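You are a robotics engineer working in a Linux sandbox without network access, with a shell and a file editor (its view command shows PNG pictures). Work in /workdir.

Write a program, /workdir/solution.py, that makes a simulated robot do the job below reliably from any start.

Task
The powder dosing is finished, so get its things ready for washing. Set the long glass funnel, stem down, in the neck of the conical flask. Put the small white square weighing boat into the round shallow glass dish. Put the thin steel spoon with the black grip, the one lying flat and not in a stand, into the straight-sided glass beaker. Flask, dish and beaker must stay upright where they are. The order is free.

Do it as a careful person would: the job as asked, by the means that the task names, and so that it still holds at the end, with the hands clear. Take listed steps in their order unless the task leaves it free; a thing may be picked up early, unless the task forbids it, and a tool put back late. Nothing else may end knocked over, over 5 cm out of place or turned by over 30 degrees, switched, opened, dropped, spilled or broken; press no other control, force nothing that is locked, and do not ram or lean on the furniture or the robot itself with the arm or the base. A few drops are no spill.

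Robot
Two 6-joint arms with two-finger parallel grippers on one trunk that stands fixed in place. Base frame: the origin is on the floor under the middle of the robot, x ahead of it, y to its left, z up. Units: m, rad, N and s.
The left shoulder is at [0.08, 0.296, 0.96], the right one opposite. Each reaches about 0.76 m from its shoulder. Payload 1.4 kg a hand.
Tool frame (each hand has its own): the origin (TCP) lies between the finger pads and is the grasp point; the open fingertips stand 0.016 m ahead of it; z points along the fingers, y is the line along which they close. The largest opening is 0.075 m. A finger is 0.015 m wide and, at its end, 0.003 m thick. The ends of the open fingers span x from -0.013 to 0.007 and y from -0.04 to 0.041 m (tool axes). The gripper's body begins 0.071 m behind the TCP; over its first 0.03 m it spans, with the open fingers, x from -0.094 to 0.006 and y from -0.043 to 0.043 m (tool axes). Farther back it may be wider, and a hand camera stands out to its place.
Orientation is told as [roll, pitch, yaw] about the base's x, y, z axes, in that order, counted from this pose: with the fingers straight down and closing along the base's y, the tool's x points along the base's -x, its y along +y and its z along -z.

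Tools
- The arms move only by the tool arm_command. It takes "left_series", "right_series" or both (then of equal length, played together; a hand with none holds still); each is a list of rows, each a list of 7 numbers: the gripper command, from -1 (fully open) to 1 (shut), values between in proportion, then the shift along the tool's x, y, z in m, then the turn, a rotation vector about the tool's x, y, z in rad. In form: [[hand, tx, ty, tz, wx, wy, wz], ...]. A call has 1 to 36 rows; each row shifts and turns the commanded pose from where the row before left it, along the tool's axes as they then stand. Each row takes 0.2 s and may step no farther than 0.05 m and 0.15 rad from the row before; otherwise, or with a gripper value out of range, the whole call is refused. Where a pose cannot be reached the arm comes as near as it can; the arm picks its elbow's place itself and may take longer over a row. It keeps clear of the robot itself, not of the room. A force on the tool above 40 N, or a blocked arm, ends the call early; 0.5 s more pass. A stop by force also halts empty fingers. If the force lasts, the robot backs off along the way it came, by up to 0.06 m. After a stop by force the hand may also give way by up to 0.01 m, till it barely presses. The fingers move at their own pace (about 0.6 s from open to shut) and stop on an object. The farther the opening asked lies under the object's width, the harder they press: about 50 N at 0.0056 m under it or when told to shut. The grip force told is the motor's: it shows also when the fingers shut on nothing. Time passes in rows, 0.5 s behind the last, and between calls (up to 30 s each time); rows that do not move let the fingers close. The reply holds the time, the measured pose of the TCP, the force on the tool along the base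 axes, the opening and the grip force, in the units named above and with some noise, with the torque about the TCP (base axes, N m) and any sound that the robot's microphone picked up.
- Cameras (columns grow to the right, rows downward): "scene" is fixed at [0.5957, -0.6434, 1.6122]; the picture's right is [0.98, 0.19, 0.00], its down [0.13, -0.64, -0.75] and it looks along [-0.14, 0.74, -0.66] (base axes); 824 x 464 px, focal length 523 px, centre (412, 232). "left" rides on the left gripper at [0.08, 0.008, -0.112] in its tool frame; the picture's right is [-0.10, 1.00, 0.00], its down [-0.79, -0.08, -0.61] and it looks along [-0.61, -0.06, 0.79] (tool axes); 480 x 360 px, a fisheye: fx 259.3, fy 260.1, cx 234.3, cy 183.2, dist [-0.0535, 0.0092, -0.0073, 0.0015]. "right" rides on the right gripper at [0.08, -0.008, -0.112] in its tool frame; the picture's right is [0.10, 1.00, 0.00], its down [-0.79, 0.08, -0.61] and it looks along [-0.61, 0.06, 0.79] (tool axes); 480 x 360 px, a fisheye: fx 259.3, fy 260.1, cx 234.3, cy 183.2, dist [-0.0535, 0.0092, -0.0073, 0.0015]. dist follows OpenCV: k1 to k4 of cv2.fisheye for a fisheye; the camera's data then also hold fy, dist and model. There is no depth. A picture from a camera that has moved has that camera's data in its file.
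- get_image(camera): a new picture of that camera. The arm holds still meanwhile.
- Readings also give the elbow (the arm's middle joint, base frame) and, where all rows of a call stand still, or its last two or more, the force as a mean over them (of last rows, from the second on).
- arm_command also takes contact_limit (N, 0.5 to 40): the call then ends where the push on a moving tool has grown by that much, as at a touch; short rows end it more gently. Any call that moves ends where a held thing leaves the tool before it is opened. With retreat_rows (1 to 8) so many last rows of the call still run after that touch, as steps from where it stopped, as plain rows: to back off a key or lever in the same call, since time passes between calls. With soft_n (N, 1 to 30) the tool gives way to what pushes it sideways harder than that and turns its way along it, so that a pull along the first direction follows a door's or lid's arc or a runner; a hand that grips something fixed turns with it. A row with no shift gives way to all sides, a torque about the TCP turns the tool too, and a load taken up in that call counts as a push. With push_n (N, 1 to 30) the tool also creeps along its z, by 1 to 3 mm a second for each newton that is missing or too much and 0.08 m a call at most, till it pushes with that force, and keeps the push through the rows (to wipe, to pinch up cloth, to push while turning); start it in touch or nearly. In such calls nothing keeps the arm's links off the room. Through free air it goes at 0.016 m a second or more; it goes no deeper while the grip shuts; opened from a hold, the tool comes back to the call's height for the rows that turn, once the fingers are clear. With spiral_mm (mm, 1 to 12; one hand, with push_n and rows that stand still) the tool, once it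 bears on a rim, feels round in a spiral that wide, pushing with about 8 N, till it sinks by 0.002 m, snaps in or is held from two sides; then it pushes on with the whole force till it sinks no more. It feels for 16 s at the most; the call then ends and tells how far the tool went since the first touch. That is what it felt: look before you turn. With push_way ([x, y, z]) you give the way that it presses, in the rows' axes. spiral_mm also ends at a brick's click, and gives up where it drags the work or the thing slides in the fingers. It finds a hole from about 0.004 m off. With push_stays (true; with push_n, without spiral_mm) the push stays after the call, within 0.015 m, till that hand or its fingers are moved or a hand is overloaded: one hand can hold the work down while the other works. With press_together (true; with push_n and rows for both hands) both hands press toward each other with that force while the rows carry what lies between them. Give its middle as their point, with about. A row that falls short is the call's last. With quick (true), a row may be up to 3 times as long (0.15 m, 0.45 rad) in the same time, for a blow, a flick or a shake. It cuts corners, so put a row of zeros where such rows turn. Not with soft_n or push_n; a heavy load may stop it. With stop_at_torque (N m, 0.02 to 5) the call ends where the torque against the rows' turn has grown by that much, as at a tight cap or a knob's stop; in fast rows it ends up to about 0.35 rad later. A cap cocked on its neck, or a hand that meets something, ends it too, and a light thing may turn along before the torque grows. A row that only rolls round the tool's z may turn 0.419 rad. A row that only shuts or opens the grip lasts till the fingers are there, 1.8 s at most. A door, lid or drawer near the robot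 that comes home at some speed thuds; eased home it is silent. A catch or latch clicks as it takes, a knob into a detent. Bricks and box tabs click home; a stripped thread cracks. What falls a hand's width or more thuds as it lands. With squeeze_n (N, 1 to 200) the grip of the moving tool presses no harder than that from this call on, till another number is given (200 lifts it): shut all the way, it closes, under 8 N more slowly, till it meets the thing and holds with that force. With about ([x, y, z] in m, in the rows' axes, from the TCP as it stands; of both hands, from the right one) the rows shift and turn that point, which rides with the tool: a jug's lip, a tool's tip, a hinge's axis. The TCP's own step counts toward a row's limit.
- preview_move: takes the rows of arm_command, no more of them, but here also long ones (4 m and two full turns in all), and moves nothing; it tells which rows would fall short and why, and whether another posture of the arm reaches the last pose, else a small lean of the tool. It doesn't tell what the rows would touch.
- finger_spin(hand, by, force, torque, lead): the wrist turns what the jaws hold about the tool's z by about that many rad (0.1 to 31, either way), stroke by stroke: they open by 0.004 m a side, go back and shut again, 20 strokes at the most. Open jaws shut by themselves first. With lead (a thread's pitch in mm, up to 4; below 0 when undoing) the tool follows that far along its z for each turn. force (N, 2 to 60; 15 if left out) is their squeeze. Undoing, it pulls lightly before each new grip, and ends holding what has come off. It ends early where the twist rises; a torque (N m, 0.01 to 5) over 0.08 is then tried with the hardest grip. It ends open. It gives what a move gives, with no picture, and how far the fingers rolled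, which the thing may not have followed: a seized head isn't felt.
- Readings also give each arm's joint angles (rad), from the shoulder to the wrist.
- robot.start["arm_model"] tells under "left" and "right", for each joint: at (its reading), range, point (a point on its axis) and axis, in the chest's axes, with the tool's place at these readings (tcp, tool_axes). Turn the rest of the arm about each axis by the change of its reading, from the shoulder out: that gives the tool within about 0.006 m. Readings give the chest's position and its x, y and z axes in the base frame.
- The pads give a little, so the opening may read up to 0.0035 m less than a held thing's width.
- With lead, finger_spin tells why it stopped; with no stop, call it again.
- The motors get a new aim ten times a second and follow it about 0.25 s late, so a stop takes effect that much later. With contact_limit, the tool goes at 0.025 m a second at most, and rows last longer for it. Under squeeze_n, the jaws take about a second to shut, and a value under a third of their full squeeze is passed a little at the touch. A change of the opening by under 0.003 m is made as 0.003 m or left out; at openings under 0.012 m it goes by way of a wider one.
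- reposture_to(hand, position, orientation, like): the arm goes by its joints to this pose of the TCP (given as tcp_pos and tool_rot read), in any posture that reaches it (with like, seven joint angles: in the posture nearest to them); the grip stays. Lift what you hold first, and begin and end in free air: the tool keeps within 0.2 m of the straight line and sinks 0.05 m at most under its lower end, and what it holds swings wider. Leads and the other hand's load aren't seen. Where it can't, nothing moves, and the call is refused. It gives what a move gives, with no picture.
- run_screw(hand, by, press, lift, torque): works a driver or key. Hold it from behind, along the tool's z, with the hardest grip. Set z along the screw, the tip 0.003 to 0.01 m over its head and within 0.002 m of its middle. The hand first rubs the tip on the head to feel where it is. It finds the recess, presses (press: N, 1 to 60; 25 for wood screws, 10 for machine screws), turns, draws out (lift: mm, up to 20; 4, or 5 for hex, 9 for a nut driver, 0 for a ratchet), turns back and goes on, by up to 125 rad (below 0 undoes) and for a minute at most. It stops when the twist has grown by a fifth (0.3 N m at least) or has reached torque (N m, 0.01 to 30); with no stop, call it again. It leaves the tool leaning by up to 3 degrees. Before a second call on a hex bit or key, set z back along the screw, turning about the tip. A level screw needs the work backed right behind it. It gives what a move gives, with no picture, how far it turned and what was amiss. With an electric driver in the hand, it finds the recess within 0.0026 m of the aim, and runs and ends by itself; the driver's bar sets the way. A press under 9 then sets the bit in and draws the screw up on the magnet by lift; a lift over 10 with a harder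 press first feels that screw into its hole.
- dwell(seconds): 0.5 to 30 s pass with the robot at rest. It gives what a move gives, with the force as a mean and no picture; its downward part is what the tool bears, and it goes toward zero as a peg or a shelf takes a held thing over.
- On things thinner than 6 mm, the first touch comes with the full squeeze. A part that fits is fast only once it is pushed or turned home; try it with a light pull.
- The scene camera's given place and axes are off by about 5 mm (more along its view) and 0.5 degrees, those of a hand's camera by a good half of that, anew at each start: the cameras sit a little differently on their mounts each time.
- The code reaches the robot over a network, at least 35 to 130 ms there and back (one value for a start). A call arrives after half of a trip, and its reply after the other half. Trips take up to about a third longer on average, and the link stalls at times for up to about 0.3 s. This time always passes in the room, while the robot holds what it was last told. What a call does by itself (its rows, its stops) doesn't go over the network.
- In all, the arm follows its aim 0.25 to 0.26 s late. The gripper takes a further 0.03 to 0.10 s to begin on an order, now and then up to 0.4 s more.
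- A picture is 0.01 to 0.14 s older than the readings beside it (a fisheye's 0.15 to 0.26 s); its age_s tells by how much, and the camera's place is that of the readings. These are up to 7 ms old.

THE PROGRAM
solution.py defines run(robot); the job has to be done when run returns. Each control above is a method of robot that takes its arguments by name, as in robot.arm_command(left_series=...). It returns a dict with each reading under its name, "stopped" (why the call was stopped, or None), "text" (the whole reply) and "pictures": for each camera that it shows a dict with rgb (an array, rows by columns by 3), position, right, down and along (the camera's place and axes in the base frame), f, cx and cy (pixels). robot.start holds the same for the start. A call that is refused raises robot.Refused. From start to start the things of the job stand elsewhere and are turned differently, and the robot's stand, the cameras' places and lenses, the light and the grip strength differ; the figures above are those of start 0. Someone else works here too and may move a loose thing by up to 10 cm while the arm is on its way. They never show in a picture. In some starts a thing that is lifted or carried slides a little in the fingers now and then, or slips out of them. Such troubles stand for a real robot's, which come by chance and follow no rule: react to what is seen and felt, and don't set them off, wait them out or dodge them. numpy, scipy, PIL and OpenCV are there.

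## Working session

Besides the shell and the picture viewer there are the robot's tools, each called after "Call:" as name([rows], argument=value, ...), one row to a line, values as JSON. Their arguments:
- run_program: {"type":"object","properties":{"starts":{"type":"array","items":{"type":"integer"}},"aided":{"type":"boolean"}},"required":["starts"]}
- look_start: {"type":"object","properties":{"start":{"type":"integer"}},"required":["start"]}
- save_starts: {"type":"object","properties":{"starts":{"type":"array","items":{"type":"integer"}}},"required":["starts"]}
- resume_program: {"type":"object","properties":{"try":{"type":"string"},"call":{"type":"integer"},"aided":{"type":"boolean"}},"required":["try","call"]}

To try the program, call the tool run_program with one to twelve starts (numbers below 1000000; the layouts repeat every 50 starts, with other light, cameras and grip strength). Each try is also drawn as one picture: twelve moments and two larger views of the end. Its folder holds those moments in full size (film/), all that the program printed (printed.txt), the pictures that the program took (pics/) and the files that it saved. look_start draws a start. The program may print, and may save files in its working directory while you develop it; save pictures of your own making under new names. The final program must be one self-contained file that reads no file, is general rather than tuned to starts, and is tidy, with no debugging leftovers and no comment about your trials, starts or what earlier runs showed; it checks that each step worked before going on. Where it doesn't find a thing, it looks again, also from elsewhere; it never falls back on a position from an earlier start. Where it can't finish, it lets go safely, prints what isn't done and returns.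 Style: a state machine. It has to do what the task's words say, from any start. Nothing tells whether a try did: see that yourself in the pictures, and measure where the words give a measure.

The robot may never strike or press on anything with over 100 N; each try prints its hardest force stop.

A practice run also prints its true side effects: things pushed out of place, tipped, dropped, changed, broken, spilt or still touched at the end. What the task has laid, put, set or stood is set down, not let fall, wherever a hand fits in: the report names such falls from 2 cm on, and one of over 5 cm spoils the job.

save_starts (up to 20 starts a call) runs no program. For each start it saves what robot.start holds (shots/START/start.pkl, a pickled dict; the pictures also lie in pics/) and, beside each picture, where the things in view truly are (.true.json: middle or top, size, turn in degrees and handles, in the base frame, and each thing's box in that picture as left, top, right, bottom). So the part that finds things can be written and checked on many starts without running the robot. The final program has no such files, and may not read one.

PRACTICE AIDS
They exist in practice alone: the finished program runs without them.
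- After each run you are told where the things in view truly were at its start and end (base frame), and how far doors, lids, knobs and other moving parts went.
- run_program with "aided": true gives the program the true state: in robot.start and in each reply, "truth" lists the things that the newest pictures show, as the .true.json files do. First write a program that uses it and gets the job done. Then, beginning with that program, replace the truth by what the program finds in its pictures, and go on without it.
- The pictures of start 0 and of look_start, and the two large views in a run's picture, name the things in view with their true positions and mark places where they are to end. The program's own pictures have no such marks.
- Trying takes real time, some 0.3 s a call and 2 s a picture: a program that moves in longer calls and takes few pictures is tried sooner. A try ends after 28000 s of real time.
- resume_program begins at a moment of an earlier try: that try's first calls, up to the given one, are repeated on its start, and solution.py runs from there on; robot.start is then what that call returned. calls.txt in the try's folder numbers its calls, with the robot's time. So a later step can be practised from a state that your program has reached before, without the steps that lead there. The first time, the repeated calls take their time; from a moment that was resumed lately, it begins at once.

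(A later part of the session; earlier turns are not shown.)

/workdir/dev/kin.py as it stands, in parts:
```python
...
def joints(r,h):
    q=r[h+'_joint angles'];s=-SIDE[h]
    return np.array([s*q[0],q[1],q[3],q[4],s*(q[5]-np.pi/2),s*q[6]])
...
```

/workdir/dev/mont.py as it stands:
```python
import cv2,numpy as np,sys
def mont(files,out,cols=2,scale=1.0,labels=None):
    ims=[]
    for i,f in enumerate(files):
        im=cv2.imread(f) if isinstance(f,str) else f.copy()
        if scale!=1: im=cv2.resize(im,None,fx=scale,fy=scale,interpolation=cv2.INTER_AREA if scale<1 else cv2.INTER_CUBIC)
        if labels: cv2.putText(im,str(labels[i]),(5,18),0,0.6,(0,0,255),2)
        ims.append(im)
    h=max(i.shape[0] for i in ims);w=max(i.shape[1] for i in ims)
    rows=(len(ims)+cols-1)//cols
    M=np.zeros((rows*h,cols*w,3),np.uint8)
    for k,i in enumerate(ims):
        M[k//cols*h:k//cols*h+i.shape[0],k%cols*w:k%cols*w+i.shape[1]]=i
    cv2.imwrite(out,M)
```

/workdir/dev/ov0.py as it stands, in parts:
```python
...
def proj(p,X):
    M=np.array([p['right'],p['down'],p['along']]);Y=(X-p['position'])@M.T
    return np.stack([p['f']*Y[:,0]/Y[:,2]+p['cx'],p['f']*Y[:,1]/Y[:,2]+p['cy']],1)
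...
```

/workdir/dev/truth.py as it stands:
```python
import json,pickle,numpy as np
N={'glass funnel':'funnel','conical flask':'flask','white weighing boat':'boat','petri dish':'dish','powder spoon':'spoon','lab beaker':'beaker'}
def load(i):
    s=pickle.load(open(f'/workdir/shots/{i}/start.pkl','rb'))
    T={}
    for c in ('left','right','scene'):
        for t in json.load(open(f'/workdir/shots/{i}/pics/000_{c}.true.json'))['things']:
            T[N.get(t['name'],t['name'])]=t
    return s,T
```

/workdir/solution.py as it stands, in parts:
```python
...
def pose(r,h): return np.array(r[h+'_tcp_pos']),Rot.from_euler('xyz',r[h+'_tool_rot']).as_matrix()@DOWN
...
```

View /workdir/dev/z.png

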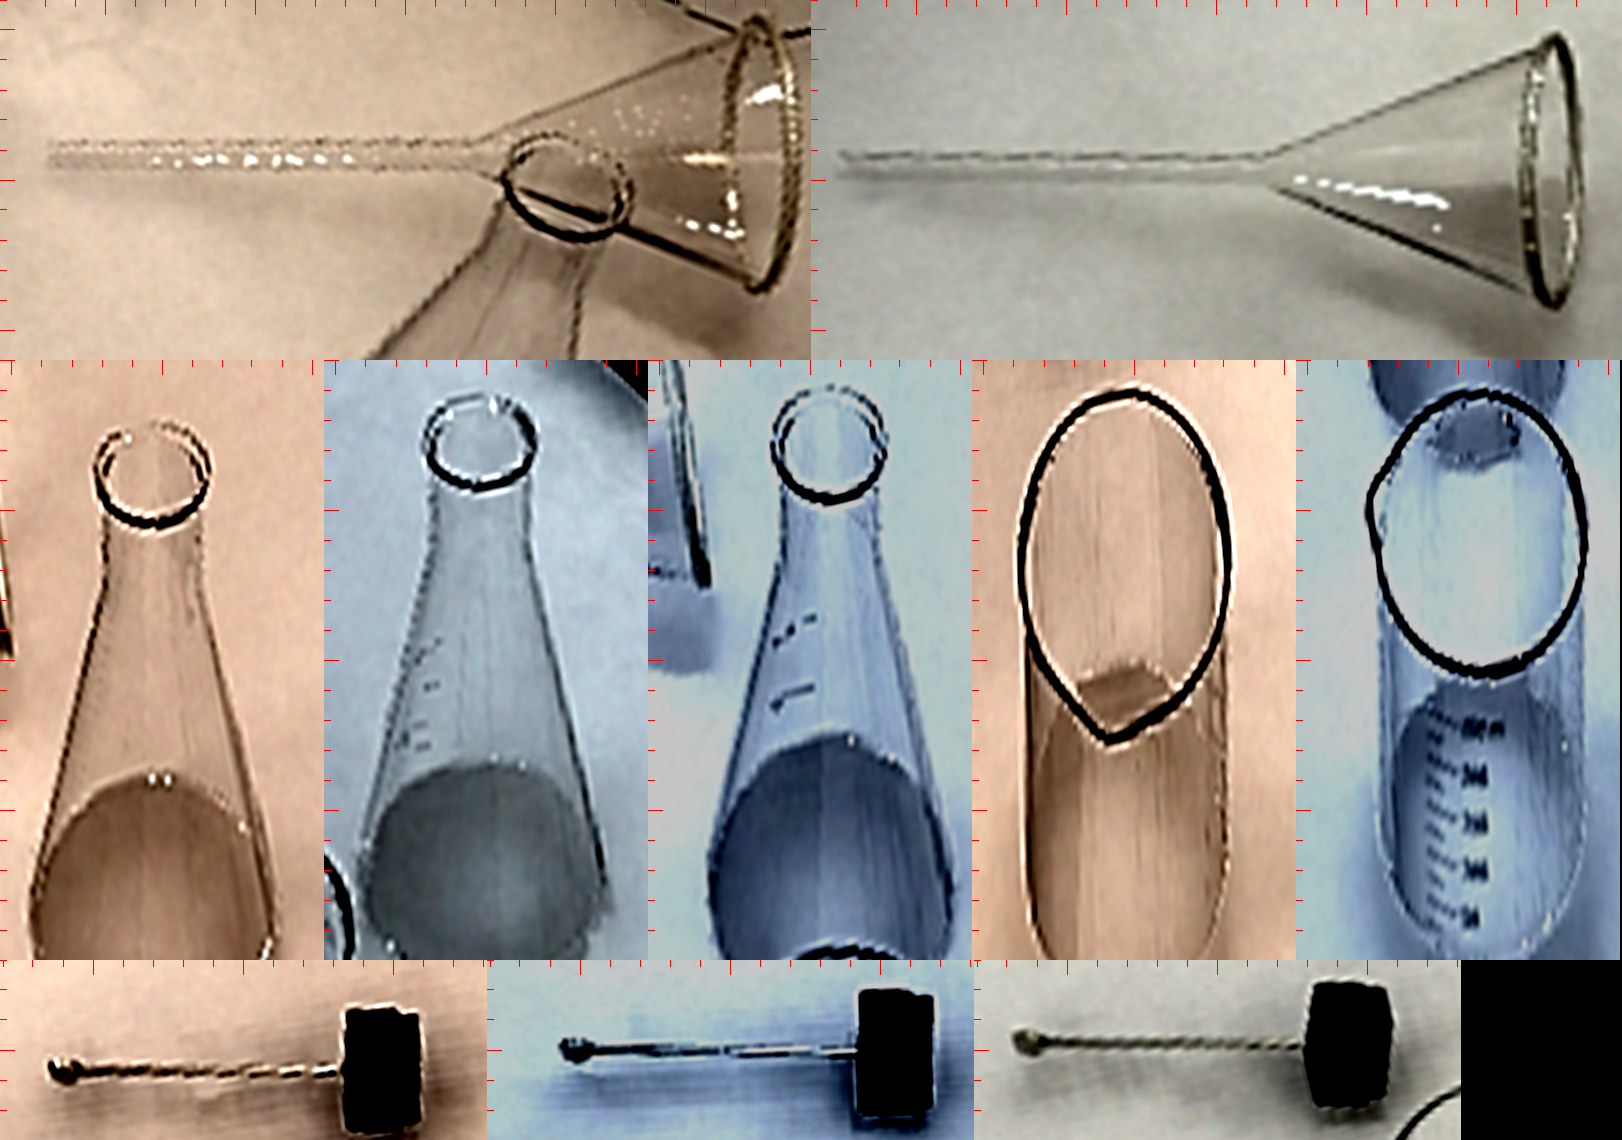

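```bash
mkdir -p /workdir/parts; cd /workdir/parts; cat > p0_head.py <<'E'
"""Gets the powder dosing things ready for washing.

The funnel goes stem down into the flask, the weighing boat into the dish and the spoon into
the beaker. Things are found by matching their outlines in the pictures, the same outlines tell
where the hands truly are, and every move is checked for reach and clearance before it is made.
"""
import itertools

import cv2
import numpy as np
from scipy.spatial.transform import Rotation

BENCH = 0.91                                  # height of the bench top
UP = np.array([0.0, 0.0, 1.0])
SIDE = {"left": 1, "right": -1}
DEG = np.pi / 180


# ---------------------------------------------------------------------------------- geometry

def turn(vector):
    """Rotation matrices of rotation vectors (any leading shape)."""
    vector = np.asarray(vector, float)
    return Rotation.from_rotvec(vector.reshape(-1, 3)).as_matrix().reshape(vector.shape + (3,))


def turn_of(matrix):
    return Rotation.from_matrix(matrix).as_rotvec()


def spin(axis, angle):
    """Rotation matrices about base axis 0, 1 or 2."""
    angle = np.asarray(angle, float)
    i, j = (axis + 1) % 3, (axis + 2) % 3
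    out = np.zeros(angle.shape + (3, 3))
    out[..., axis, axis] = 1
    out[..., i, i] = out[..., j, j] = np.cos(angle)
    out[..., j, i] = np.sin(angle)
    out[..., i, j] = -out[..., j, i]
    return out


def apply(matrix, vector):
    return np.einsum("...ij,...j->...i", matrix, vector)


def unit(vector):
    return vector / (np.linalg.norm(vector, axis=-1, keepdims=True) + 1e-12)


def compose(a, b):
    """Poses are pairs (position, rotation); this is pose b, given in frame a."""
    return a[0] + apply(a[1], b[0]), a[1] @ b[1]


def inverse(a):
    back = np.swapaxes(a[1], -1, -2)
    return -apply(back, a[0]), back


def shifted(pose, by):
    return pose[0] + by, pose[1]


def twisted(pose, twist):
    """The pose moved by twist[:3] and turned about its own origin by twist[3:] (base axes)."""
    return pose[0] + twist[..., :3], turn(twist[..., 3:]) @ pose[1]


def twist_between(a, b):
    return np.r_[b[0] - a[0], turn_of(b[1] @ a[1].T)]


def spread(shift, angle):
    """Uncertainty of a pose: the columns are its independent one-sigma twists."""
    sigma = np.r_[np.broadcast_to(shift, 3), np.broadcast_to(angle, 3)]
    return np.diag(sigma)[:, sigma > 0]


E
cat > p2_vision.py <<'E'
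# ------------------------------------------------------------------------ outlines of things

LINE, STEP, SHINE = 0, 1, 2      # a dark line; an edge that is darker to its left; a bright line
FUNNEL_STEM, FUNNEL_CONE = 0.142, 0.094
SPOON_GRIP = np.array([0.014, 0.016, 0.0125])             # half sizes
SPOON_LENGTH = 0.1115                                     # from the grip's middle to the bowl's end
FLASK_HEIGHT, BEAKER_HEIGHT = 0.145, 0.095


def ring(radius, height, count, kind):
    angle = (np.arange(count) + 0.5) * 2 * np.pi / count
    c, s = np.cos(angle), np.sin(angle)
    points = np.stack([radius * c, radius * s, height + 0 * c], -1)
    return points, np.stack([-s, c, 0 * c], -1), kind, 1.0


def flanks(eye, low, high, count):
    """Both silhouette lines of a cone between two (radius, height) pairs, as seen from eye."""
    share = np.tile((np.arange(count) + 0.5) / count, 2)
    radius, height = low[0] + share * (high[0] - low[0]), low[1] + share * (high[1] - low[1])
    slope = (high[0] - low[0]) / (high[1] - low[1])
    x, y, z = (eye[..., k, None] for k in range(3))
    cosine = (low[0] + slope * (z - low[1])) / np.hypot(x, y)
    angle = np.arctan2(y, x) + np.repeat([1, -1], count) * np.arccos(np.clip(cosine, -1, 1))
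    c, s = np.cos(angle), np.sin(angle)
    points = np.stack([radius * c, radius * s, height + 0 * c], -1)
    return points, np.stack([slope * c, slope * s, 1 + 0 * c], -1), LINE, np.abs(cosine) < 0.95


def block(eye, half, count):
    """The edges of a dark box that lie on its silhouette, as seen from eye."""
    parts = []
    for along, sign_a, sign_b in itertools.product(range(3), (1, -1), (1, -1)):
        a, b = (along + 1) % 3, (along + 2) % 3
        points = np.zeros((count, 3))
        points[:, along] = half[along] * 1.7 * ((np.arange(count) + 0.5) / count - 0.5)
        points[:, a], points[:, b] = sign_a * half[a], sign_b * half[b]
        way = (sign_a * eye[..., a] > half[a]) * 1.0 - (sign_b * eye[..., b] > half[b])
        tangent = (way * sign_a * sign_b)[..., None, None] * np.eye(3)[along]
        parts.append((points, tangent, STEP, np.abs(way)[..., None]))
    return parts


def square(half, height, count, kind):
    run = ((np.arange(count) + 0.5) / count - 0.5) * 1.6 * half
    side = np.stack([half + 0 * run, run, height + 0 * run], -1)
    quarters = spin(2, np.arange(4) * np.pi / 2)
    return [(side @ q.T, q[:, 1] * (-1 if kind == STEP else 1), kind, 1.0) for q in quarters]


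G = dict(dish_r=.0435, dish_z=.013, bk_r=.0338, bk_z=.094, bk_s=.033, bk_b=.033, fl_r=.017, fl_z=.144, fl_n=.0155,
         fl_nz=.105, fl_c=.0415, fl_b=.041, fu_r=.044, fu_z=.0925, fu_c=.043, fu_j=.004, fu_s=.004, bo_s=.023, bo_l=.022,
         sp_x=.014, sp_y=.016, sp_z=.0125)


def outline(name, eye):
    """Points, tangents, kinds and weights of a thing's visible curves, in its own frame."""
    if name == "dish":
        parts = [ring(G['dish_r'], G['dish_z'], 48, LINE)]
    elif name == "beaker":
        parts = [ring(G['bk_r'], G['bk_z'], 40, LINE), flanks(eye, (G['bk_s'], 0.01), (G['bk_s'], 0.08), 8),
                 ring(G['bk_b'], 0.002, 16, STEP)]
    elif name == "flask":
        parts = [ring(G['fl_r'], G['fl_z'], 24, LINE), flanks(eye, (G['fl_n'], 0.108), (G['fl_n'], 0.135), 3),
                 flanks(eye, (G['fl_c'], 0.008), (G['fl_n'], G['fl_nz']), 10), ring(G['fl_b'], 0.002, 24, STEP)]
    elif name == "funnel":
        parts = [ring(G['fu_r'], G['fu_z'], 36, LINE), flanks(eye, (G['fu_j'], 0.0), (G['fu_c'], 0.09), 12),
                 flanks(eye, (G['fu_s'], -FUNNEL_STEM), (G['fu_s'], 0.0), 14)]
    elif name == "boat":
        parts = square(G['bo_s'], 0.01, 6, STEP) + square(G['bo_l'], 0.01, 6, SHINE)
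    else:
        rod = np.outer(np.linspace(-0.105, -0.02, 14), UP)
        parts = block(eye, np.array([G['sp_x'], G['sp_y'], G['sp_z']]), 4) + [(rod, UP, LINE, 1.0)]
    shapes = [eye.shape[:-1] + (part[0].shape[-2],) for part in parts]
    points, tangents = (np.concatenate([np.broadcast_to(part[k], shape + (3,))
                                        for part, shape in zip(parts, shapes)], -2) for k in (0, 1))
    kinds = np.concatenate([np.full(shape[-1], part[2]) for part, shape in zip(parts, shapes)])
    weights = np.concatenate([np.broadcast_to(part[3], shape) for part, shape in zip(parts, shapes)], -1)
    return points, tangents, kinds, weights * 1.0


def lying(name, x, y, yaw):
    """Pose of a thing that rests on the bench; funnel and spoon lie with their z along yaw."""
    height, tilt = {"funnel": (0.0285, 80 * DEG), "spoon": (SPOON_GRIP[0], 90 * DEG)}.get(name, (0.0, 0.0))
    x, y, yaw = np.broadcast_arrays(x, y, yaw)
    return np.stack([x, y, BENCH + height + 0 * x], -1), spin(2, yaw) @ spin(1, tilt)


# ---------------------------------------------------------------------------------- pictures

class Body:
    """A pose that is being estimated: a first guess, its spread, and the deviation found."""

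    def __init__(self, pose, freedom=None, name=None):
        self.name = name
        self.guess(pose, freedom)

    def guess(self, pose, freedom=None):
        self.first = self.pose = pose
        self.freedom = np.zeros((6, 0)) if freedom is None else freedom
        self.deviation = np.zeros(self.freedom.shape[1])

    def pose_at(self, deviation):
        return twisted(self.first, deviation @ self.freedom.T)

    def deviate(self, deviation):
        self.deviation, self.pose = deviation, self.pose_at(deviation)


class View(Body):
    """A picture with its line and edge maps; the body's pose carries the camera at mount."""

    WAYS = 12                                                       # orientations per half turn

    def __init__(self, picture, carrier=None, freedom=None):
        camera = (np.array(picture["position"], float), Rotation.from_matrix(
            np.array([picture["right"], picture["down"], picture["along"]], float).T).as_matrix())
        super().__init__(carrier or camera, freedom)
        self.mount = compose(inverse(self.pose), camera)
        self.focal = np.array([picture["f"], picture.get("fy", picture["f"])])
        self.centre = np.array([picture["cx"], picture["cy"]]) - 0.5
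        self.fisheye = picture["dist"] if picture.get("model") == "fisheye" else None
        self.gray = np.asarray(picture["rgb"], np.float32).mean(2)
        self.usable = np.zeros(self.gray.shape, np.float32)
        self.usable[3:-3, 3:-3] = 1
        self.filter()

    def filter(self):
        """Fills the maps [kind, orientation, row, column] of strength over the grain."""
        level = cv2.GaussianBlur(self.gray, (0, 0), 3) + 30
        bright = level > np.percentile(level, 55)
        y, x = np.mgrid[-6:7, -6:7].astype(np.float32)

        def responses(width, order):
            out = []
            for angle in np.arange(self.WAYS) * np.pi / self.WAYS:
                across = (x * np.cos(angle) + y * np.sin(angle)) / width
                bell = np.exp(-0.5 * (across ** 2 + ((y * np.cos(angle) - x * np.sin(angle)) / 2) ** 2))
                kernel = bell * (across if order == 1 else across ** 2 - (bell * across ** 2).sum() / bell.sum())
                out.append(cv2.filter2D(self.gray, -1, kernel / np.abs(kernel).sum()) / level)
            out = np.array(out)
            return out / max(1.48 * np.median(np.abs(out[::3, bright])), 0.002)

        ridge, edge = responses(0.9, 2), responses(0.9, 1)
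        dark = np.maximum(ridge - 0.4 * np.abs(edge), 0.3 * np.abs(edge))
        shine = -ridge - 0.2 * np.abs(edge)
        self.strength = np.concatenate([dark, edge, -edge, shine])
        self.evidence = np.maximum(self.strength - 1, 0)
        self.evidence /= self.evidence + 3
        self.clutter = [cv2.GaussianBlur(self.evidence[a * self.WAYS:b * self.WAYS].mean(0), (0, 0), 5)
                        for a, b in ((0, 1), (1, 3), (3, 4))]
        self.merits = {}

    def merit(self, slack):
        """Evidence over the clutter around it, for outlines that may lie slack pixels off."""
        if slack not in self.merits:
            disc = cv2.getStructuringElement(cv2.MORPH_ELLIPSE, (2 * slack + 1, 2 * slack + 1))
            wide = np.array([cv2.dilate(layer, disc) for layer in self.evidence])
            for a, b in ((0, 1), (1, 3), (3, 4)):
                group = wide[a * self.WAYS:b * self.WAYS]
                group -= cv2.GaussianBlur(group.mean(0), (0, 0), 4 + slack)
            self.merits[slack] = (wide * 127).astype(np.int8)
        return self.merits[slack]

    def camera(self):
        return compose(self.pose, self.mount)

    def project(self, points):
        """Pixels of points given in the camera's frame."""
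        flat, depth = points[..., :2], points[..., 2]
        if self.fisheye is None:
            scale = 1 / np.maximum(depth, 1e-3)
        else:
            radius = np.hypot(flat[..., 0], flat[..., 1]) + 1e-9
            angle = np.arctan2(radius, depth)
            k, s = self.fisheye, np.minimum(angle, 1.3) ** 2
            scale = angle * (1 + s * (k[0] + s * (k[1] + s * (k[2] + s * k[3])))) / radius
        return flat * scale[..., None] * self.focal + self.centre

    def cell(self, pixels):
        rows, columns = self.gray.shape
        return (np.clip(pixels[..., 1] + 0.5, 0, rows - 1).astype(int),
                np.clip(pixels[..., 0] + 0.5, 0, columns - 1).astype(int))

    def trace(self, name, seen, every=1):
        """Pixels, normals, map layers, weights and points of a thing at pose seen (camera frame)."""
        points, tangents, kinds, weights = outline(name, inverse(seen)[0])
        back = np.swapaxes(seen[1], -1, -2)
        points = points[..., ::every, :] @ back + seen[0][..., None, :]
        pixels = self.project(points)
        way = self.project(points + 1e-3 * (tangents[..., ::every, :] @ back)) - pixels
        angle = np.arctan2(way[..., 0], -way[..., 1])
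        sector = np.rint(angle * self.WAYS / np.pi).astype(int)
        kinds = kinds[::every]
        layers = np.array([0, 1, 3])[kinds] * self.WAYS + sector % (np.array([1, 2, 1])[kinds] * self.WAYS)
        return pixels, angle, layers, weights[..., ::every], points

    def match(self, name, pose, slack=1, every=1, carrier=None):
        """Mean merit of a thing's outline at the poses, and the share of it that is in view."""
        seen = compose(inverse(compose(carrier or self.pose, self.mount)), pose)
        pixels, _, layers, weights, _ = self.trace(name, seen, every)
        cell = self.cell(pixels)
        shown = weights * self.usable[cell]
        total = weights.sum(-1) + 1e-9
        return (self.merit(slack)[(layers,) + cell] * shown).sum(-1) / (127 * total), shown.sum(-1) / total

    def offsets(self, thing, window):
        """How far the picture's curves lie beside the thing's outline, with weights and slopes."""
        camera = self.camera()
        pixels, angle, layers, weights, points = self.trace(thing.name, compose(inverse(camera), thing.pose))
        normals = np.stack([np.cos(angle), np.sin(angle)], -1)
        steps = np.arange(-int(4 * window) - 2, int(4 * window) + 3) * 0.5
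        rows, columns = self.gray.shape
        probe = np.clip(pixels[:, None] + steps[:, None] * normals[:, None], 0, (columns - 1.01, rows - 1.01))
        u, v = probe[..., 0].astype(int), probe[..., 1].astype(int)
        a, b = probe[..., 0] - u, probe[..., 1] - v
        layer, s = layers[:, None], self.strength
        profile = ((s[layer, v, u] * (1 - a) + s[layer, v, u + 1] * a) * (1 - b)
                   + (s[layer, v + 1, u] * (1 - a) + s[layer, v + 1, u + 1] * a) * b)
        before, here, after = profile[:, :-2], profile[:, 1:-1], profile[:, 2:]
        clear = np.maximum(here - 1, 0)
        peaks = (here >= before) * (here > after) * clear / (clear + 4) * np.exp(-0.5 * (steps[1:-1] / window) ** 2)
        best = np.arange(len(pixels)), peaks.argmax(1)
        bend = np.minimum(before[best] - 2 * here[best] + after[best], -1e-6)
        offsets = steps[1:-1][best[1]] + np.clip(0.25 * (before[best] - after[best]) / bend, -0.25, 0.25)
        weights = weights * peaks[best] * self.usable[self.cell(pixels)]
        slopes = np.stack([((self.project(points + 1e-4 * axis) - pixels) * normals).sum(-1) / 1e-4
                           for axis in camera[1]], -1)
        return offsets, weights, slopes, points @ camera[1].T + camera[0]


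def fit(pairs, windows=(3, 3, 2, 2, 1.5, 1.5, 1, 1)):
    """Adjusts the free bodies among the (view, thing) pairs till outlines and pictures agree."""
    bodies = list({id(body): body for pair in pairs for body in pair}.values())
    ends = np.cumsum([len(body.deviation) for body in bodies])
    slot = {id(body): slice(end - len(body.deviation), end) for body, end in zip(bodies, ends)}
    for window in windows:
        state = np.concatenate([body.deviation for body in bodies])
        normal, pull = np.eye(len(state)), -state
        for view, thing in pairs:
            offsets, weights, slopes, points = view.offsets(thing, window)
            jacobian = np.zeros((len(offsets), len(state)))
            for body, sign in ((thing, 1), (view, -1)):
                by_twist = np.hstack([slopes, np.cross(points - body.pose[0], slopes)])
                jacobian[:, slot[id(body)]] = sign * by_twist @ body.freedom
            normal += jacobian.T @ (jacobian * weights[:, None])
            pull += jacobian.T @ (weights * offsets)
        state += np.linalg.solve(normal, pull)
        for body in bodies:
            body.deviate(state[slot[id(body)]])
    covariance = np.linalg.inv(normal)
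    for body in bodies:
        body.covariance = body.freedom @ covariance[slot[id(body)], slot[id(body)]] @ body.freedom.T


E
cd ../dev; cat > lib.py <<'E'
import glob,pickle,json,time
for _f in sorted(glob.glob('/workdir/parts/p*.py')): exec(compile(open(_f).read(),_f,'exec'))
from truth import load,N as NAMES
from mont import mont
np.set_printoptions(precision=4,suppress=True,linewidth=170)
def true_pose(name,t):
    c=np.array(t['centre'])
    if name=='funnel':
        a=np.radians(t['yaw']+180);R=spin(2,a)@spin(1,np.radians(t['tilt']));return c+R[:,2]*(FUNNEL_STEM-.118),R
    if name=='spoon':
        a=np.radians(t['yaw']+180);R=spin(2,a)@spin(1,np.radians(t['tilt']));return c+R[:,2]*(SPOON_LENGTH-.062),R
    return lying(name,c[0],c[1],np.radians(t['yaw']))
def tdict(lst): return {NAMES.get(t['name'],t['name']):t for t in lst}
def draw(view,things,z=2,gain=1.0):
    g=view.gray
    im=cv2.resize(np.clip((g-np.median(g[g>100]))*gain+190 if gain!=1 else g,0,255).astype('u1'),None,fx=z,fy=z,interpolation=cv2.INTER_CUBIC);im=cv2.cvtColor(im,cv2.COLOR_GRAY2BGR)
    for t in things:
        px,an,la,w,_=view.trace(t.name,compose(inverse(view.camera()),t.pose))
        us=view.usable[view.cell(px)]
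        for p,ww,l,u in zip(px,w,la,us):
            if ww>0 and abs(p).max()<3000: cv2.circle(im,(int((p[0]+.5)*z*4-2),int((p[1]+.5)*z*4-2)),4,[(0,0,255),(0,200,0),(0,200,0),(255,0,0)][l//12] if u else (0,200,200),-1,cv2.LINE_AA,2)
    return im
def search(body,pairs,n=3000,rng=np.random.default_rng(0)):
    best=None
    xi=rng.normal(size=(n,len(body.deviation)));P=body.pose_at(xi)
    sc=sum(v.match(t.name,t.pose,2,2,carrier=P)[0] for v,t in pairs)-.003*(xi**2).sum(1)
    for k in np.argsort(-sc)[:6]:
        body.deviate(xi[k]);fit(pairs);s=sum(v.match(t.name,t.pose)[0] for v,t in pairs)
        if best is None or s>best[0]: best=s,body.deviation.copy()
    body.deviate(best[1]);return best[0]
E
cat > t1.py <<'E'
from lib import *
out={}
for i in range(40):
    s,T=load(i);t0=time.time()
    v=View(s['pictures']['scene'],freedom=spread(.005,.5*DEG))
    th=[Body(true_pose(n,T[n]),name=n) for n in NAMES.values()]
    t1=time.time();search(v,[(v,t) for t in th],1500)
    out[i]=v.pose
    print(i,f'{t1-t0:.2f} {time.time()-t1:.2f}',(v.freedom@v.deviation*np.r_[[1000]*3,[57.3]*3]).round(1),' '.join(f'{t.name}:{v.match(t.name,t.pose)[0]:.2f}' for t in th))
    if i==8: cv2.imwrite('z.png',draw(v,th,3)[500:1392,950:1800])
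pickle.dump(out,open('scenecal.pkl','wb'))
E
python3 t1.py
```

```text
0 0.74 0.42 [-2.   1.3  4.2  0.2 -0.3 -0.1] funnel:0.59 flask:0.57 boat:0.48 dish:0.60 spoon:0.57 beaker:0.52
1 0.54 0.34 [ 1.9 -1.   1.5 -0.1 -0.   0.2] funnel:0.52 flask:0.59 boat:0.46 dish:0.64 spoon:0.58 beaker:0.49
2 0.42 0.38 [-3.8  1.3 -1.5  0.2  0.1  0.4] funnel:0.52 flask:0.56 boat:0.28 dish:0.67 spoon:0.60 beaker:0.51
3 0.62 0.36 [ 3.1  3.2  2.5 -0.5  0.3 -0.1] funnel:0.47 flask:0.50 boat:0.42 dish:0.58 spoon:0.58 beaker:0.53
4 0.42 0.37 [-4.   5.9 -2.  -0.4  0.2 -0. ] funnel:0.46 flask:0.59 boat:0.61 dish:0.69 spoon:0.57 beaker:0.55
5 0.63 0.35 [ 3.7  4.  12.1  0.4  0.2  0.1] funnel:0.53 flask:0.57 boat:0.61 dish:0.67 spoon:0.57 beaker:0.52
6 0.41 0.35 [-1.2  0.5  5.4 -0.5 -0.3  0.2] funnel:0.50 flask:0.56 boat:0.60 dish:0.65 spoon:0.52 beaker:0.47
7 0.44 0.43 [ 3.3 -0.4  5.1  0.7 -0.3  0. ] funnel:0.54 flask:0.44 boat:0.54 dish:0.59 spoon:0.57 beaker:0.48
8 0.52 0.35 [-2.2  8.7 -5.2 -0.1 -0.   0.5] funnel:0.49 flask:0.52 boat:0.37 dish:0.61 spoon:0.55 beaker:0.43
9 0.44 0.36 [-3.4 -6.1  7.   0.  -0.1 -0.5] funnel:0.46 flask:0.46 boat:0.46 dish:0.68 spoon:0.59 beaker:0.49
10 0.59 0.34 [-3.8 -0.7 -6.6 -0.   0.2 -0.3] funnel:0.44 flask:0.53 boat:0.54 dish:0.68 spoon:0.55 beaker:0.53
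11 0.44 0.33 [ -5.8  -0.6 -15.   -0.1   0.2  -0.1] funnel:0.50 flask:0.56 boat:0.54 dish:0.63 spoon:0.52 beaker:0.48
12 0.41 0.35 [-5.1  1.6  1.4 -0.1 -0.7 -0.1] funnel:0.55 flask:0.49 boat:0.41 dish:0.66 spoon:0.59 beaker:0.50
13 0.59 0.32 [-1.7  7.7  2.7 -0.1 -0.4  0.2] funnel:0.47 flask:0.56 boat:0.43 dish:0.62 spoon:0.53 beaker:0.50
14 0.40 0.34 [-8.3  2.8  4.3 -0.2 -0.2  0.5] funnel:0.48 flask:0.51 boat:0.59 dish:0.68 spoon:0.54 beaker:0.48
15 0.39 0.39 [ 4.2  3.9 -6.3  0.3 -0.3  0.1] funnel:0.52 flask:0.58 boat:0.44 dish:0.65 spoon:0.56 beaker:0.48
16 0.52 0.33 [ 1.3  1.  -0.2 -0.4 -0.2  0. ] funnel:0.54 flask:0.56 boat:0.35 dish:0.66 spoon:0.64 beaker:0.56
17 0.40 0.31 [-0.7  3.3  3.6 -0.3  0.2  0.1] funnel:0.49 flask:0.51 boat:0.63 dish:0.69 spoon:0.58 beaker:0.55
18 0.60 0.32 [-2.6  0.2 -1.7  0.1 -0.1  0.4] funnel:0.53 flask:0.52 boat:0.38 dish:0.67 spoon:0.63 beaker:0.52
19 0.40 0.33 [-3.6  2.6 -0.7  0.2 -0.   0.3] funnel:0.49 flask:0.55 boat:0.42 dish:0.68 spoon:0.58 beaker:0.55
20 0.40 0.33 [-4.8 -3.4  1.9  0.1 -0.3  0.4] funnel:0.57 flask:0.56 boat:0.55 dish:0.64 spoon:0.59 beaker:0.51
21 0.58 0.31 [-0.1 -5.2 -6.3 -0.1 -0.3  0.1] funnel:0.47 flask:0.55 boat:0.49 dish:0.66 spoon:0.53 beaker:0.51
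22 0.40 0.34 [-1.   6.  -1.9 -0.1  0.  -0.5] funnel:0.52 flask:0.58 boat:0.43 dish:0.68 spoon:0.59 beaker:0.53
23 0.40 0.37 [-3.3  2.9  2.8  0.3 -0.3  0.3] funnel:0.54 flask:0.49 boat:0.51 dish:0.65 spoon:0.58 beaker:0.38
24 0.61 0.33 [-3.  -3.3  1.2  0.2 -0.1 -0. ] funnel:0.50 flask:0.53 boat:0.42 dish:0.64 spoon:0.55 beaker:0.51
25 0.40 0.35 [-0.9  3.2  2.3 -0.3 -0.4  0.5] funnel:0.53 flask:0.58 boat:0.62 dish:0.70 spoon:0.54 beaker:0.53
26 0.62 0.40 [ 0.6 -2.2  1.8  0.4 -0.8 -0.5] funnel:0.49 flask:0.56 boat:0.38 dish:0.57 spoon:0.60 beaker:0.52
27 0.42 0.39 [-6.1  5.2  4.2 -0.3 -0.5  0.4] funnel:0.50 flask:0.53 boat:0.60 dish:0.65 spoon:0.58 beaker:0.54
28 0.41 0.33 [-0.8  2.3  0.4 -0.3 -0.  -0.2] funnel:0.44 flask:0.56 boat:0.56 dish:0.70 spoon:0.57 beaker:0.56
29 0.60 0.37 [ 0.6  6.5 -6.6  0.3  0.2  0.3] funnel:0.48 flask:0.53 boat:0.37 dish:0.58 spoon:0.58 beaker:0.52
30 0.41 0.37 [-4.  -5.8  2.5  0.1  0.1 -0.2] funnel:0.52 flask:0.56 boat:0.29 dish:0.60 spoon:0.61 beaker:0.53
31 0.64 0.37 [ 2.5  9.5 -1.2  0.   0.2  0.6] funnel:0.41 flask:0.51 boat:0.51 dish:0.70 spoon:0.58 beaker:0.51
32 0.41 0.33 [-3.6 -5.2  1.9  0.2 -0.4 -0.5] funnel:0.52 flask:0.60 boat:0.51 dish:0.65 spoon:0.61 beaker:0.49
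33 0.41 0.35 [-2.5 -3.8  5.6  0.4 -0.4  0.2] funnel:0.58 flask:0.57 boat:0.38 dish:0.69 spoon:0.61 beaker:0.55
34 0.60 0.31 [-1.  -0.5 -1.1 -0.   0.1 -0. ] funnel:0.56 flask:0.51 boat:0.44 dish:0.65 spoon:0.59 beaker:0.40
35 0.40 0.37 [ 0.3  0.1  1.3 -0.3 -0.1 -0.1] funnel:0.53 flask:0.49 boat:0.43 dish:0.68 spoon:0.59 beaker:0.51
36 0.59 0.33 [  0.9   7.7 -11.2  -0.2  -0.4  -0.3] funnel:0.50 flask:0.52 boat:0.49 dish:0.66 spoon:0.56 beaker:0.51
37 0.41 0.37 [-4.6 -0.2 -0.4 -0.1 -0.4 -0.1] funnel:0.49 flask:0.55 boat:0.45 dish:0.67 spoon:0.60 beaker:0.53
38 0.42 0.36 [-5.7 -5.2 -3.8 -0.3 -0.4  0.3] funnel:0.54 flask:0.59 boat:0.45 dish:0.70 spoon:0.61 beaker:0.50
39 0.56 0.32 [ 0.3 -1.1  1.   0.4 -0.   0.3] funnel:0.53 flask:0.58 boat:0.58 dish:0.66 spoon:0.58 beaker:0.51
```

View /workdir/dev/z.png

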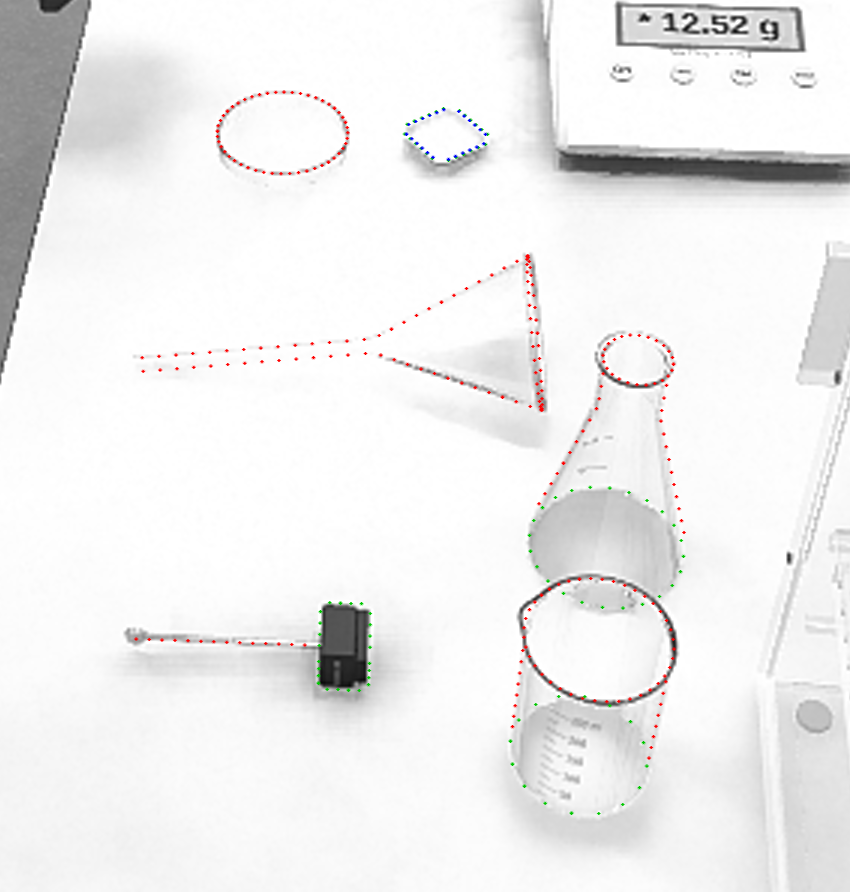

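```bash
cd /workdir/dev; python3 - <<'E'
import re
s=open('lib.py').read()
s=s.replace("    return lying(name,c[0]","    if name=='beaker': c=c-.002*np.array([np.cos(np.radians(t['yaw'])),np.sin(np.radians(t['yaw'])),0])\n    return lying(name,c[0]")
s+='''
import kin
def rpose(r,h): return np.array(r[h+'_tcp_pos']),Rotation.from_euler('xyz',r[h+'_tool_rot']).as_matrix()@kin.DOWN
'''
open('lib.py','w').write(s)
E
cat > t2.py <<'E'
from lib import *
res=[];ims=[]
for i in (0,7,8):
    L=pickle.load(open(f'../runs/004_start{i}/log.pkl','rb'));_,T=load(i)
    for k,x in enumerate(L):
        h=x['cam']
        if h=='scene': continue
        tool=rpose(x['r'],h)
        v=View(x['pictures'][h],tool,spread(.006,3*DEG))
        v.usable*=cv2.erode((cv2.GaussianBlur(v.gray,(0,0),2)>20).astype('u1'),np.ones((9,9)))
        m=np.ones(v.gray.shape,'u1');m[140:]=cv2.erode((v.gray>95).astype('u1'),np.ones((7,7)))[140:];v.usable*=m
        th=[Body(true_pose(n,T[n]),name=n) for n in NAMES.values()]
        s=search(v,[(v,t) for t in th],12000)
        d=v.freedom@v.deviation
        print(i,h[0],k,f'{s:.2f}',(d[:3]*1000).round(1),(d[3:]/DEG).round(1),'tool',(tool[1].T@d[3:]/DEG).round(1),' '.join(f'{t.name[:3]}:{v.match(t.name,t.pose)[0]:.2f}' for t in th))
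        res.append((i,h,k,s,kin.joints(x['r'],h),tool,v.pose,v.covariance,x['r'][h+'_force']))
        if i==0 and k in (2,4,14,15): ims.append(draw(v,th))
pickle.dump(res,open('armerr.pkl','wb'));mont(ims,'z.png',scale=.8)
E
python3 t2.py
```

```text
0 l 1 2.18 [-0.9  0.4 -9.4] [-1.8  3.   1.1] tool [ 1.1  3.  -1.8] fun:0.34 fla:0.32 boa:0.60 dis:0.62 spo:0.18 bea:0.12
0 l 2 2.39 [-1.6  1.8 -9.1] [-1.4  3.1  0.9] tool [ 0.8  3.  -1.5] fun:0.46 fla:0.34 boa:0.41 dis:0.64 spo:0.49 bea:0.04
0 l 3 2.16 [-2.7  4.5 -8.4] [-0.1  3.4  1.1] tool [ 0.6  3.2 -1.6] fun:0.38 fla:0.37 boa:0.06 dis:0.64 spo:0.44 bea:0.27
0 l 4 1.92 [ -1.9   6.9 -11. ] [0.6 3.5 0.8] tool [ 0.5  3.3 -1.4] fun:0.44 fla:0.45 boa:0.00 dis:0.20 spo:0.59 bea:0.24
0 l 5 1.78 [  0.3   6.7 -16. ] [1.  3.8 0.4] tool [ 0.3  3.8 -1. ] fun:0.29 fla:0.55 boa:0.00 dis:0.00 spo:0.51 bea:0.43
0 l 6 1.94 [ -1.    3.1 -13. ] [-0.1  3.4  0.3] tool [-0.1  3.2 -1.2] fun:0.32 fla:0.37 boa:0.00 dis:0.30 spo:0.52 bea:0.43
0 l 7 1.62 [ -0.6   2.2 -11.2] [0.4 4.1 0.5] tool [ 1.6  3.4 -1.8] fun:0.30 fla:0.38 boa:0.00 dis:0.00 spo:0.61 bea:0.33
0 l 8 1.37 [  2.3  -0.1 -13.6] [-1.   3.9  0.1] tool [ 0.9  3.7 -1.4] fun:0.29 fla:0.40 boa:0.00 dis:0.00 spo:0.46 bea:0.22
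0 l 9 1.81 [-6.2  0.1 -9. ] [-2.3  3.3  0.9] tool [ 1.7  1.2 -3.6] fun:0.49 fla:0.28 boa:0.00 dis:0.00 spo:0.64 bea:0.40
0 l 10 1.47 [ -0.5   2.1 -11.1] [-1.2  2.4  0.7] tool [-0.2  2.7 -0.3] fun:0.40 fla:0.09 boa:0.33 dis:0.65 spo:0.00 bea:0.00
0 l 11 2.11 [-1.  -0.2 -9.8] [-1.8  3.   1. ] tool [ 1.2  3.  -1.7] fun:0.31 fla:0.29 boa:0.59 dis:0.62 spo:0.18 bea:0.12
0 r 12 1.63 [-8.2  2.3  0.3] [ 0.4  1.8 -2.4] tool [0.7 1.8 2.3] fun:0.48 fla:0.30 boa:0.00 dis:0.18 spo:0.39 bea:0.27
0 r 13 1.76 [-4.9 -0.1  1.7] [ 0.3  2.2 -2.1] tool [0.8 2.2 2. ] fun:0.45 fla:0.37 boa:0.00 dis:0.00 spo:0.56 bea:0.38
0 r 14 2.50 [-6.1  0.8 -2.4] [-0.7  1.9 -2.3] tool [1.2 2.  2. ] fun:0.44 fla:0.35 boa:0.18 dis:0.53 spo:0.55 bea:0.46
0 r 15 2.48 [-6.7  2.4 -3.5] [-1.5  2.1 -2.4] tool [1.7 2.6 1.8] fun:0.50 fla:0.29 boa:0.33 dis:0.58 spo:0.42 bea:0.35
0 r 16 2.01 [-3.2  0.5 -8.7] [-0.9  2.1 -1.6] tool [1.1 2.3 1.3] fun:0.45 fla:0.52 boa:0.37 dis:0.66 spo:0.00 bea:0.00
0 r 17 2.24 [-4.8  4.1 -3.6] [-0.7  2.4 -1.9] tool [1.9 2.1 1.4] fun:0.49 fla:0.42 boa:0.11 dis:0.64 spo:0.18 bea:0.41
0 r 18 1.84 [-11.5   1.5  -7.2] [-0.5  1.9 -2. ] tool [0.6 2.  1.9] fun:0.55 fla:0.38 boa:0.26 dis:0.52 spo:0.03 bea:0.10
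0 r 19 1.13 [-10.2   2.5  -5.9] [ 0.7  1.6 -1.6] tool [0.7 1.5 1.7] fun:0.41 fla:0.40 boa:0.00 dis:0.13 spo:0.00 bea:0.19
0 r 20 2.23 [-4.7  0.4 -1.7] [ 1.4  3.3 -1.3] tool [-1.   1.7  3.2] fun:0.43 fla:0.36 boa:0.19 dis:0.37 spo:0.55 bea:0.33
0 r 21 1.22 [ 2.6 -5.1 -1.2] [ 1.7  2.6 -1.5] tool [0.3 3.3 1.1] fun:0.00 fla:0.26 boa:0.00 dis:0.00 spo:0.46 bea:0.50
0 r 22 1.61 [-7.4  3.8 -0.4] [ 0.3  2.  -2.3] tool [0.7 2.  2.2] fun:0.48 fla:0.32 boa:0.00 dis:0.16 spo:0.39 bea:0.27
7 l 1 2.37 [-6.6 -3.   8.7] [ 2.3 -4.3  0.3] tool [-2.2 -4.3  0.7] fun:0.50 fla:0.33 boa:0.60 dis:0.63 spo:0.09 bea:0.22
7 l 2 1.87 [-7.8 -3.  10.7] [ 2.2 -4.2  0.6] tool [-2.2 -4.2  0.6] fun:0.51 fla:0.49 boa:0.00 dis:0.67 spo:0.00 bea:0.21
7 l 3 2.16 [-6.3 -4.8  8.7] [ 0.5 -4.5  0.4] tool [-1.9 -4.1  0.6] fun:0.44 fla:0.53 boa:0.00 dis:0.42 spo:0.60 bea:0.17
7 l 4 1.60 [ -6.8 -10.5   8.9] [ 0.  -4.3  0.9] tool [-2.3 -3.6  0.6] fun:0.30 fla:0.45 boa:0.00 dis:0.00 spo:0.59 bea:0.26
7 l 5 1.11 [-7.5 -9.4  8.8] [-0.3 -4.1  1.3] tool [-2.2 -3.7  0.5] fun:0.07 fla:0.50 boa:0.00 dis:0.00 spo:0.15 bea:0.39
7 l 6 1.40 [ -8.3 -16.4  13.3] [ 1.5 -3.7  1.9] tool [-2.4 -3.6  0.6] fun:0.25 fla:0.51 boa:0.00 dis:0.00 spo:0.17 bea:0.46
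7 l 7 1.73 [ -8.2 -10.4  10.2] [ 0.8 -4.3  1.5] tool [-3.8 -2.4  1.3] fun:0.20 fla:0.53 boa:0.00 dis:0.00 spo:0.61 bea:0.39
7 l 8 1.10 [-11.5 -10.5  13.1] [ 1.5 -4.   1.4] tool [-2.5 -3.7  1. ] fun:0.13 fla:0.54 boa:0.00 dis:0.00 spo:0.00 bea:0.43
7 l 9 1.90 [-14.1   1.8   4.7] [ 2.4 -4.6  1.6] tool [-4.2 -2.   2.7] fun:0.53 fla:0.37 boa:0.00 dis:0.00 spo:0.64 bea:0.35
7 l 10 1.14 [-4.8 -4.1 12.9] [ 0.9 -3.7  0.1] tool [ 0.2 -3.7 -1. ] fun:0.12 fla:0.56 boa:0.00 dis:0.45 spo:0.00 bea:0.00
7 l 11 2.28 [-5.9 -3.4  8.4] [ 2.3 -4.3  0.3] tool [-2.1 -4.4  0.6] fun:0.50 fla:0.31 boa:0.60 dis:0.61 spo:0.05 bea:0.21
7 r 12 1.62 [-5.7 -1.7  3.1] [-1.9  0.4 -1. ] tool [2.2 0.4 0.1] fun:0.46 fla:0.28 boa:0.00 dis:0.16 spo:0.53 bea:0.19
7 r 13 1.70 [-7.6 -3.2  3.6] [-1.8  0.4 -1.5] tool [2.3 0.4 0.4] fun:0.44 fla:0.38 boa:0.00 dis:0.00 spo:0.52 bea:0.37
7 r 14 2.63 [-1.8 -2.3 -0.6] [-1.9 -0.  -1.1] tool [2.1 0.6 0.1] fun:0.51 fla:0.35 boa:0.39 dis:0.58 spo:0.43 bea:0.37
7 r 15 2.39 [-0.  -3.3 -2.4] [-1.7 -0.1 -1.1] tool [ 1.9  0.8 -0. ] fun:0.52 fla:0.40 boa:0.40 dis:0.58 spo:0.05 bea:0.45
7 r 16 1.93 [-0.3 -1.7 -6.8] [-1.8  0.3 -1.4] tool [ 2.   1.2 -0.1] fun:0.30 fla:0.40 boa:0.25 dis:0.66 spo:0.00 bea:0.32
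7 r 17 1.97 [-1.3 -0.7 -3.6] [-1.5  0.2 -1.1] tool [ 1.8  0.3 -0.2] fun:0.40 fla:0.41 boa:0.00 dis:0.66 spo:0.00 bea:0.50
7 r 18 2.21 [ 1.2 -2.2 -3.2] [-1.4  0.6 -1.1] tool [1.1 1.4 0.1] fun:0.57 fla:0.39 boa:0.37 dis:0.53 spo:0.00 bea:0.35
7 r 19 1.23 [-1.5 -0.6 -2.3] [-1.1  0.8 -1.1] tool [ 1.4  1.  -0.1] fun:0.37 fla:0.40 boa:0.00 dis:0.09 spo:0.00 bea:0.37
7 r 20 2.31 [ 1.8 -3.3 -3.2] [-0.8  1.  -0.9] tool [0.7 1.3 0.6] fun:0.47 fla:0.42 boa:0.27 dis:0.46 spo:0.21 bea:0.48
7 r 21 0.91 [-2.6 -2.6  4.4] [-0.8  1.5 -1.4] tool [1.9 1.2 0.1] fun:0.00 fla:0.13 boa:0.00 dis:0.00 spo:0.39 bea:0.40
7 r 22 1.59 [-7.5 -1.1  3.3] [-2.   0.3 -1.1] tool [2.3 0.3 0.2] fun:0.44 fla:0.27 boa:0.00 dis:0.16 spo:0.53 bea:0.18
8 l 1 2.22 [-2.1  2.   3.8] [-0.1 -1.  -1.1] tool [ 0.6 -1.   0.9] fun:0.47 fla:0.29 boa:0.49 dis:0.59 spo:0.14 bea:0.24
8 l 2 1.84 [-1.2  1.   4.7] [ 0.1 -0.7 -1. ] tool [ 0.4 -0.7  0.9] fun:0.46 fla:0.24 boa:0.57 dis:0.27 spo:0.05 bea:0.25
8 l 3 2.11 [-0.6  0.2  4.1] [-0.  -0.5 -1.2] tool [ 0.4 -0.5  1.1] fun:0.42 fla:0.22 boa:0.60 dis:0.00 spo:0.56 bea:0.31
8 l 4 1.63 [-2.  -0.1  3.9] [ 0.1 -0.5 -1.2] tool [ 0.4 -0.4  1.1] fun:0.34 fla:0.41 boa:0.07 dis:0.00 spo:0.55 bea:0.25
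8 l 5 1.37 [ 2.2  3.1 -1.4] [-0.  -0.9 -2.4] tool [ 1.6 -0.8  1.9] fun:0.12 fla:0.42 boa:0.00 dis:0.00 spo:0.44 bea:0.40
8 l 6 1.65 [-1.8 -1.6  3.9] [ 0.5 -0.4 -1.2] tool [ 0.5 -0.1  1.3] fun:0.29 fla:0.43 boa:0.28 dis:0.00 spo:0.32 bea:0.34
8 l 7 1.53 [ 1.5 -2.3  3.8] [ 0.3 -0.4 -1.6] tool [ 0.8 -0.2  1.5] fun:0.23 fla:0.35 boa:0.00 dis:0.00 spo:0.59 bea:0.36
8 l 8 0.92 [-0.9 -2.1  5.9] [ 0.8 -0.1 -1.5] tool [0.8 0.  1.5] fun:0.16 fla:0.35 boa:0.00 dis:0.00 spo:0.00 bea:0.41
8 l 9 1.79 [-5.7  7.4  7.2] [ 0.  -1.7 -0.9] tool [ 0.  -1.3  1.4] fun:0.48 fla:0.37 boa:0.00 dis:0.00 spo:0.62 bea:0.32
8 l 10 0.81 [-1.   1.7  3.3] [-0.6 -0.5 -1.3] tool [ 1.4 -0.4  0.5] fun:0.13 fla:0.00 boa:0.57 dis:0.11 spo:0.00 bea:0.00
8 l 11 2.22 [-1.7  0.2  3.7] [ 0.  -1.1 -1.2] tool [ 0.5 -1.1  1.1] fun:0.47 fla:0.29 boa:0.52 dis:0.59 spo:0.10 bea:0.25
8 r 12 1.61 [-9.2  2.  -2.2] [ 0.9 -0.9 -0.3] tool [-0.6 -0.9  0.7] fun:0.47 fla:0.31 boa:0.16 dis:0.00 spo:0.49 bea:0.18
8 r 13 1.73 [-8.3  0.1 -2.7] [ 1.  -0.8 -0.2] tool [-0.7 -0.8  0.7] fun:0.45 fla:0.36 boa:0.15 dis:0.00 spo:0.45 bea:0.32
8 r 14 2.36 [-6.1  0.1 -2.1] [ 0.4 -0.2 -0.1] tool [-0.2 -0.3  0.3] fun:0.49 fla:0.33 boa:0.22 dis:0.58 spo:0.41 bea:0.32
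8 r 15 2.43 [-6.6 -1.5 -3.6] [ 0.  -0.3  0.2] tool [-0.1 -0.3 -0.2] fun:0.53 fla:0.48 boa:0.35 dis:0.62 spo:0.04 bea:0.40
8 r 16 1.92 [-5.7 -1.9 -4.4] [-0.2 -0.2  0.3] tool [-0.1 -0.1 -0.4] fun:0.30 fla:0.44 boa:0.38 dis:0.66 spo:0.00 bea:0.15
8 r 17 2.12 [-7.5  1.  -3.5] [ 0.1 -0.5  0.5] tool [-0.4 -0.4 -0.4] fun:0.41 fla:0.51 boa:0.37 dis:0.36 spo:0.00 bea:0.47
8 r 18 2.07 [-3.7 -0.9 -5. ] [0.4 0.1 0.6] tool [-0.7 -0.3 -0.1] fun:0.58 fla:0.37 boa:0.33 dis:0.59 spo:0.00 bea:0.20
8 r 19 1.17 [-2.3  1.9 -5.7] [0.5 0.7 0.9] tool [-1.1  0.6  0. ] fun:0.40 fla:0.29 boa:0.18 dis:0.00 spo:0.00 bea:0.31
8 r 20 2.10 [-4.8  1.8 -1.1] [ 0.7 -0.1  0. ] tool [-0.3 -0.5  0.4] fun:0.46 fla:0.37 boa:0.29 dis:0.43 spo:0.14 bea:0.41
8 r 21 1.21 [-5.5  3.9 -3.5] [ 0.7 -0.2 -0.2] tool [-0.4  0.2  0.6] fun:0.00 fla:0.38 boa:0.00 dis:0.00 spo:0.40 bea:0.43
8 r 22 1.63 [-6.5  2.  -3. ] [ 0.9 -0.6  0. ] tool [-0.9 -0.6  0.4] fun:0.46 fla:0.30 boa:0.20 dis:0.00 spo:0.50 bea:0.17
```

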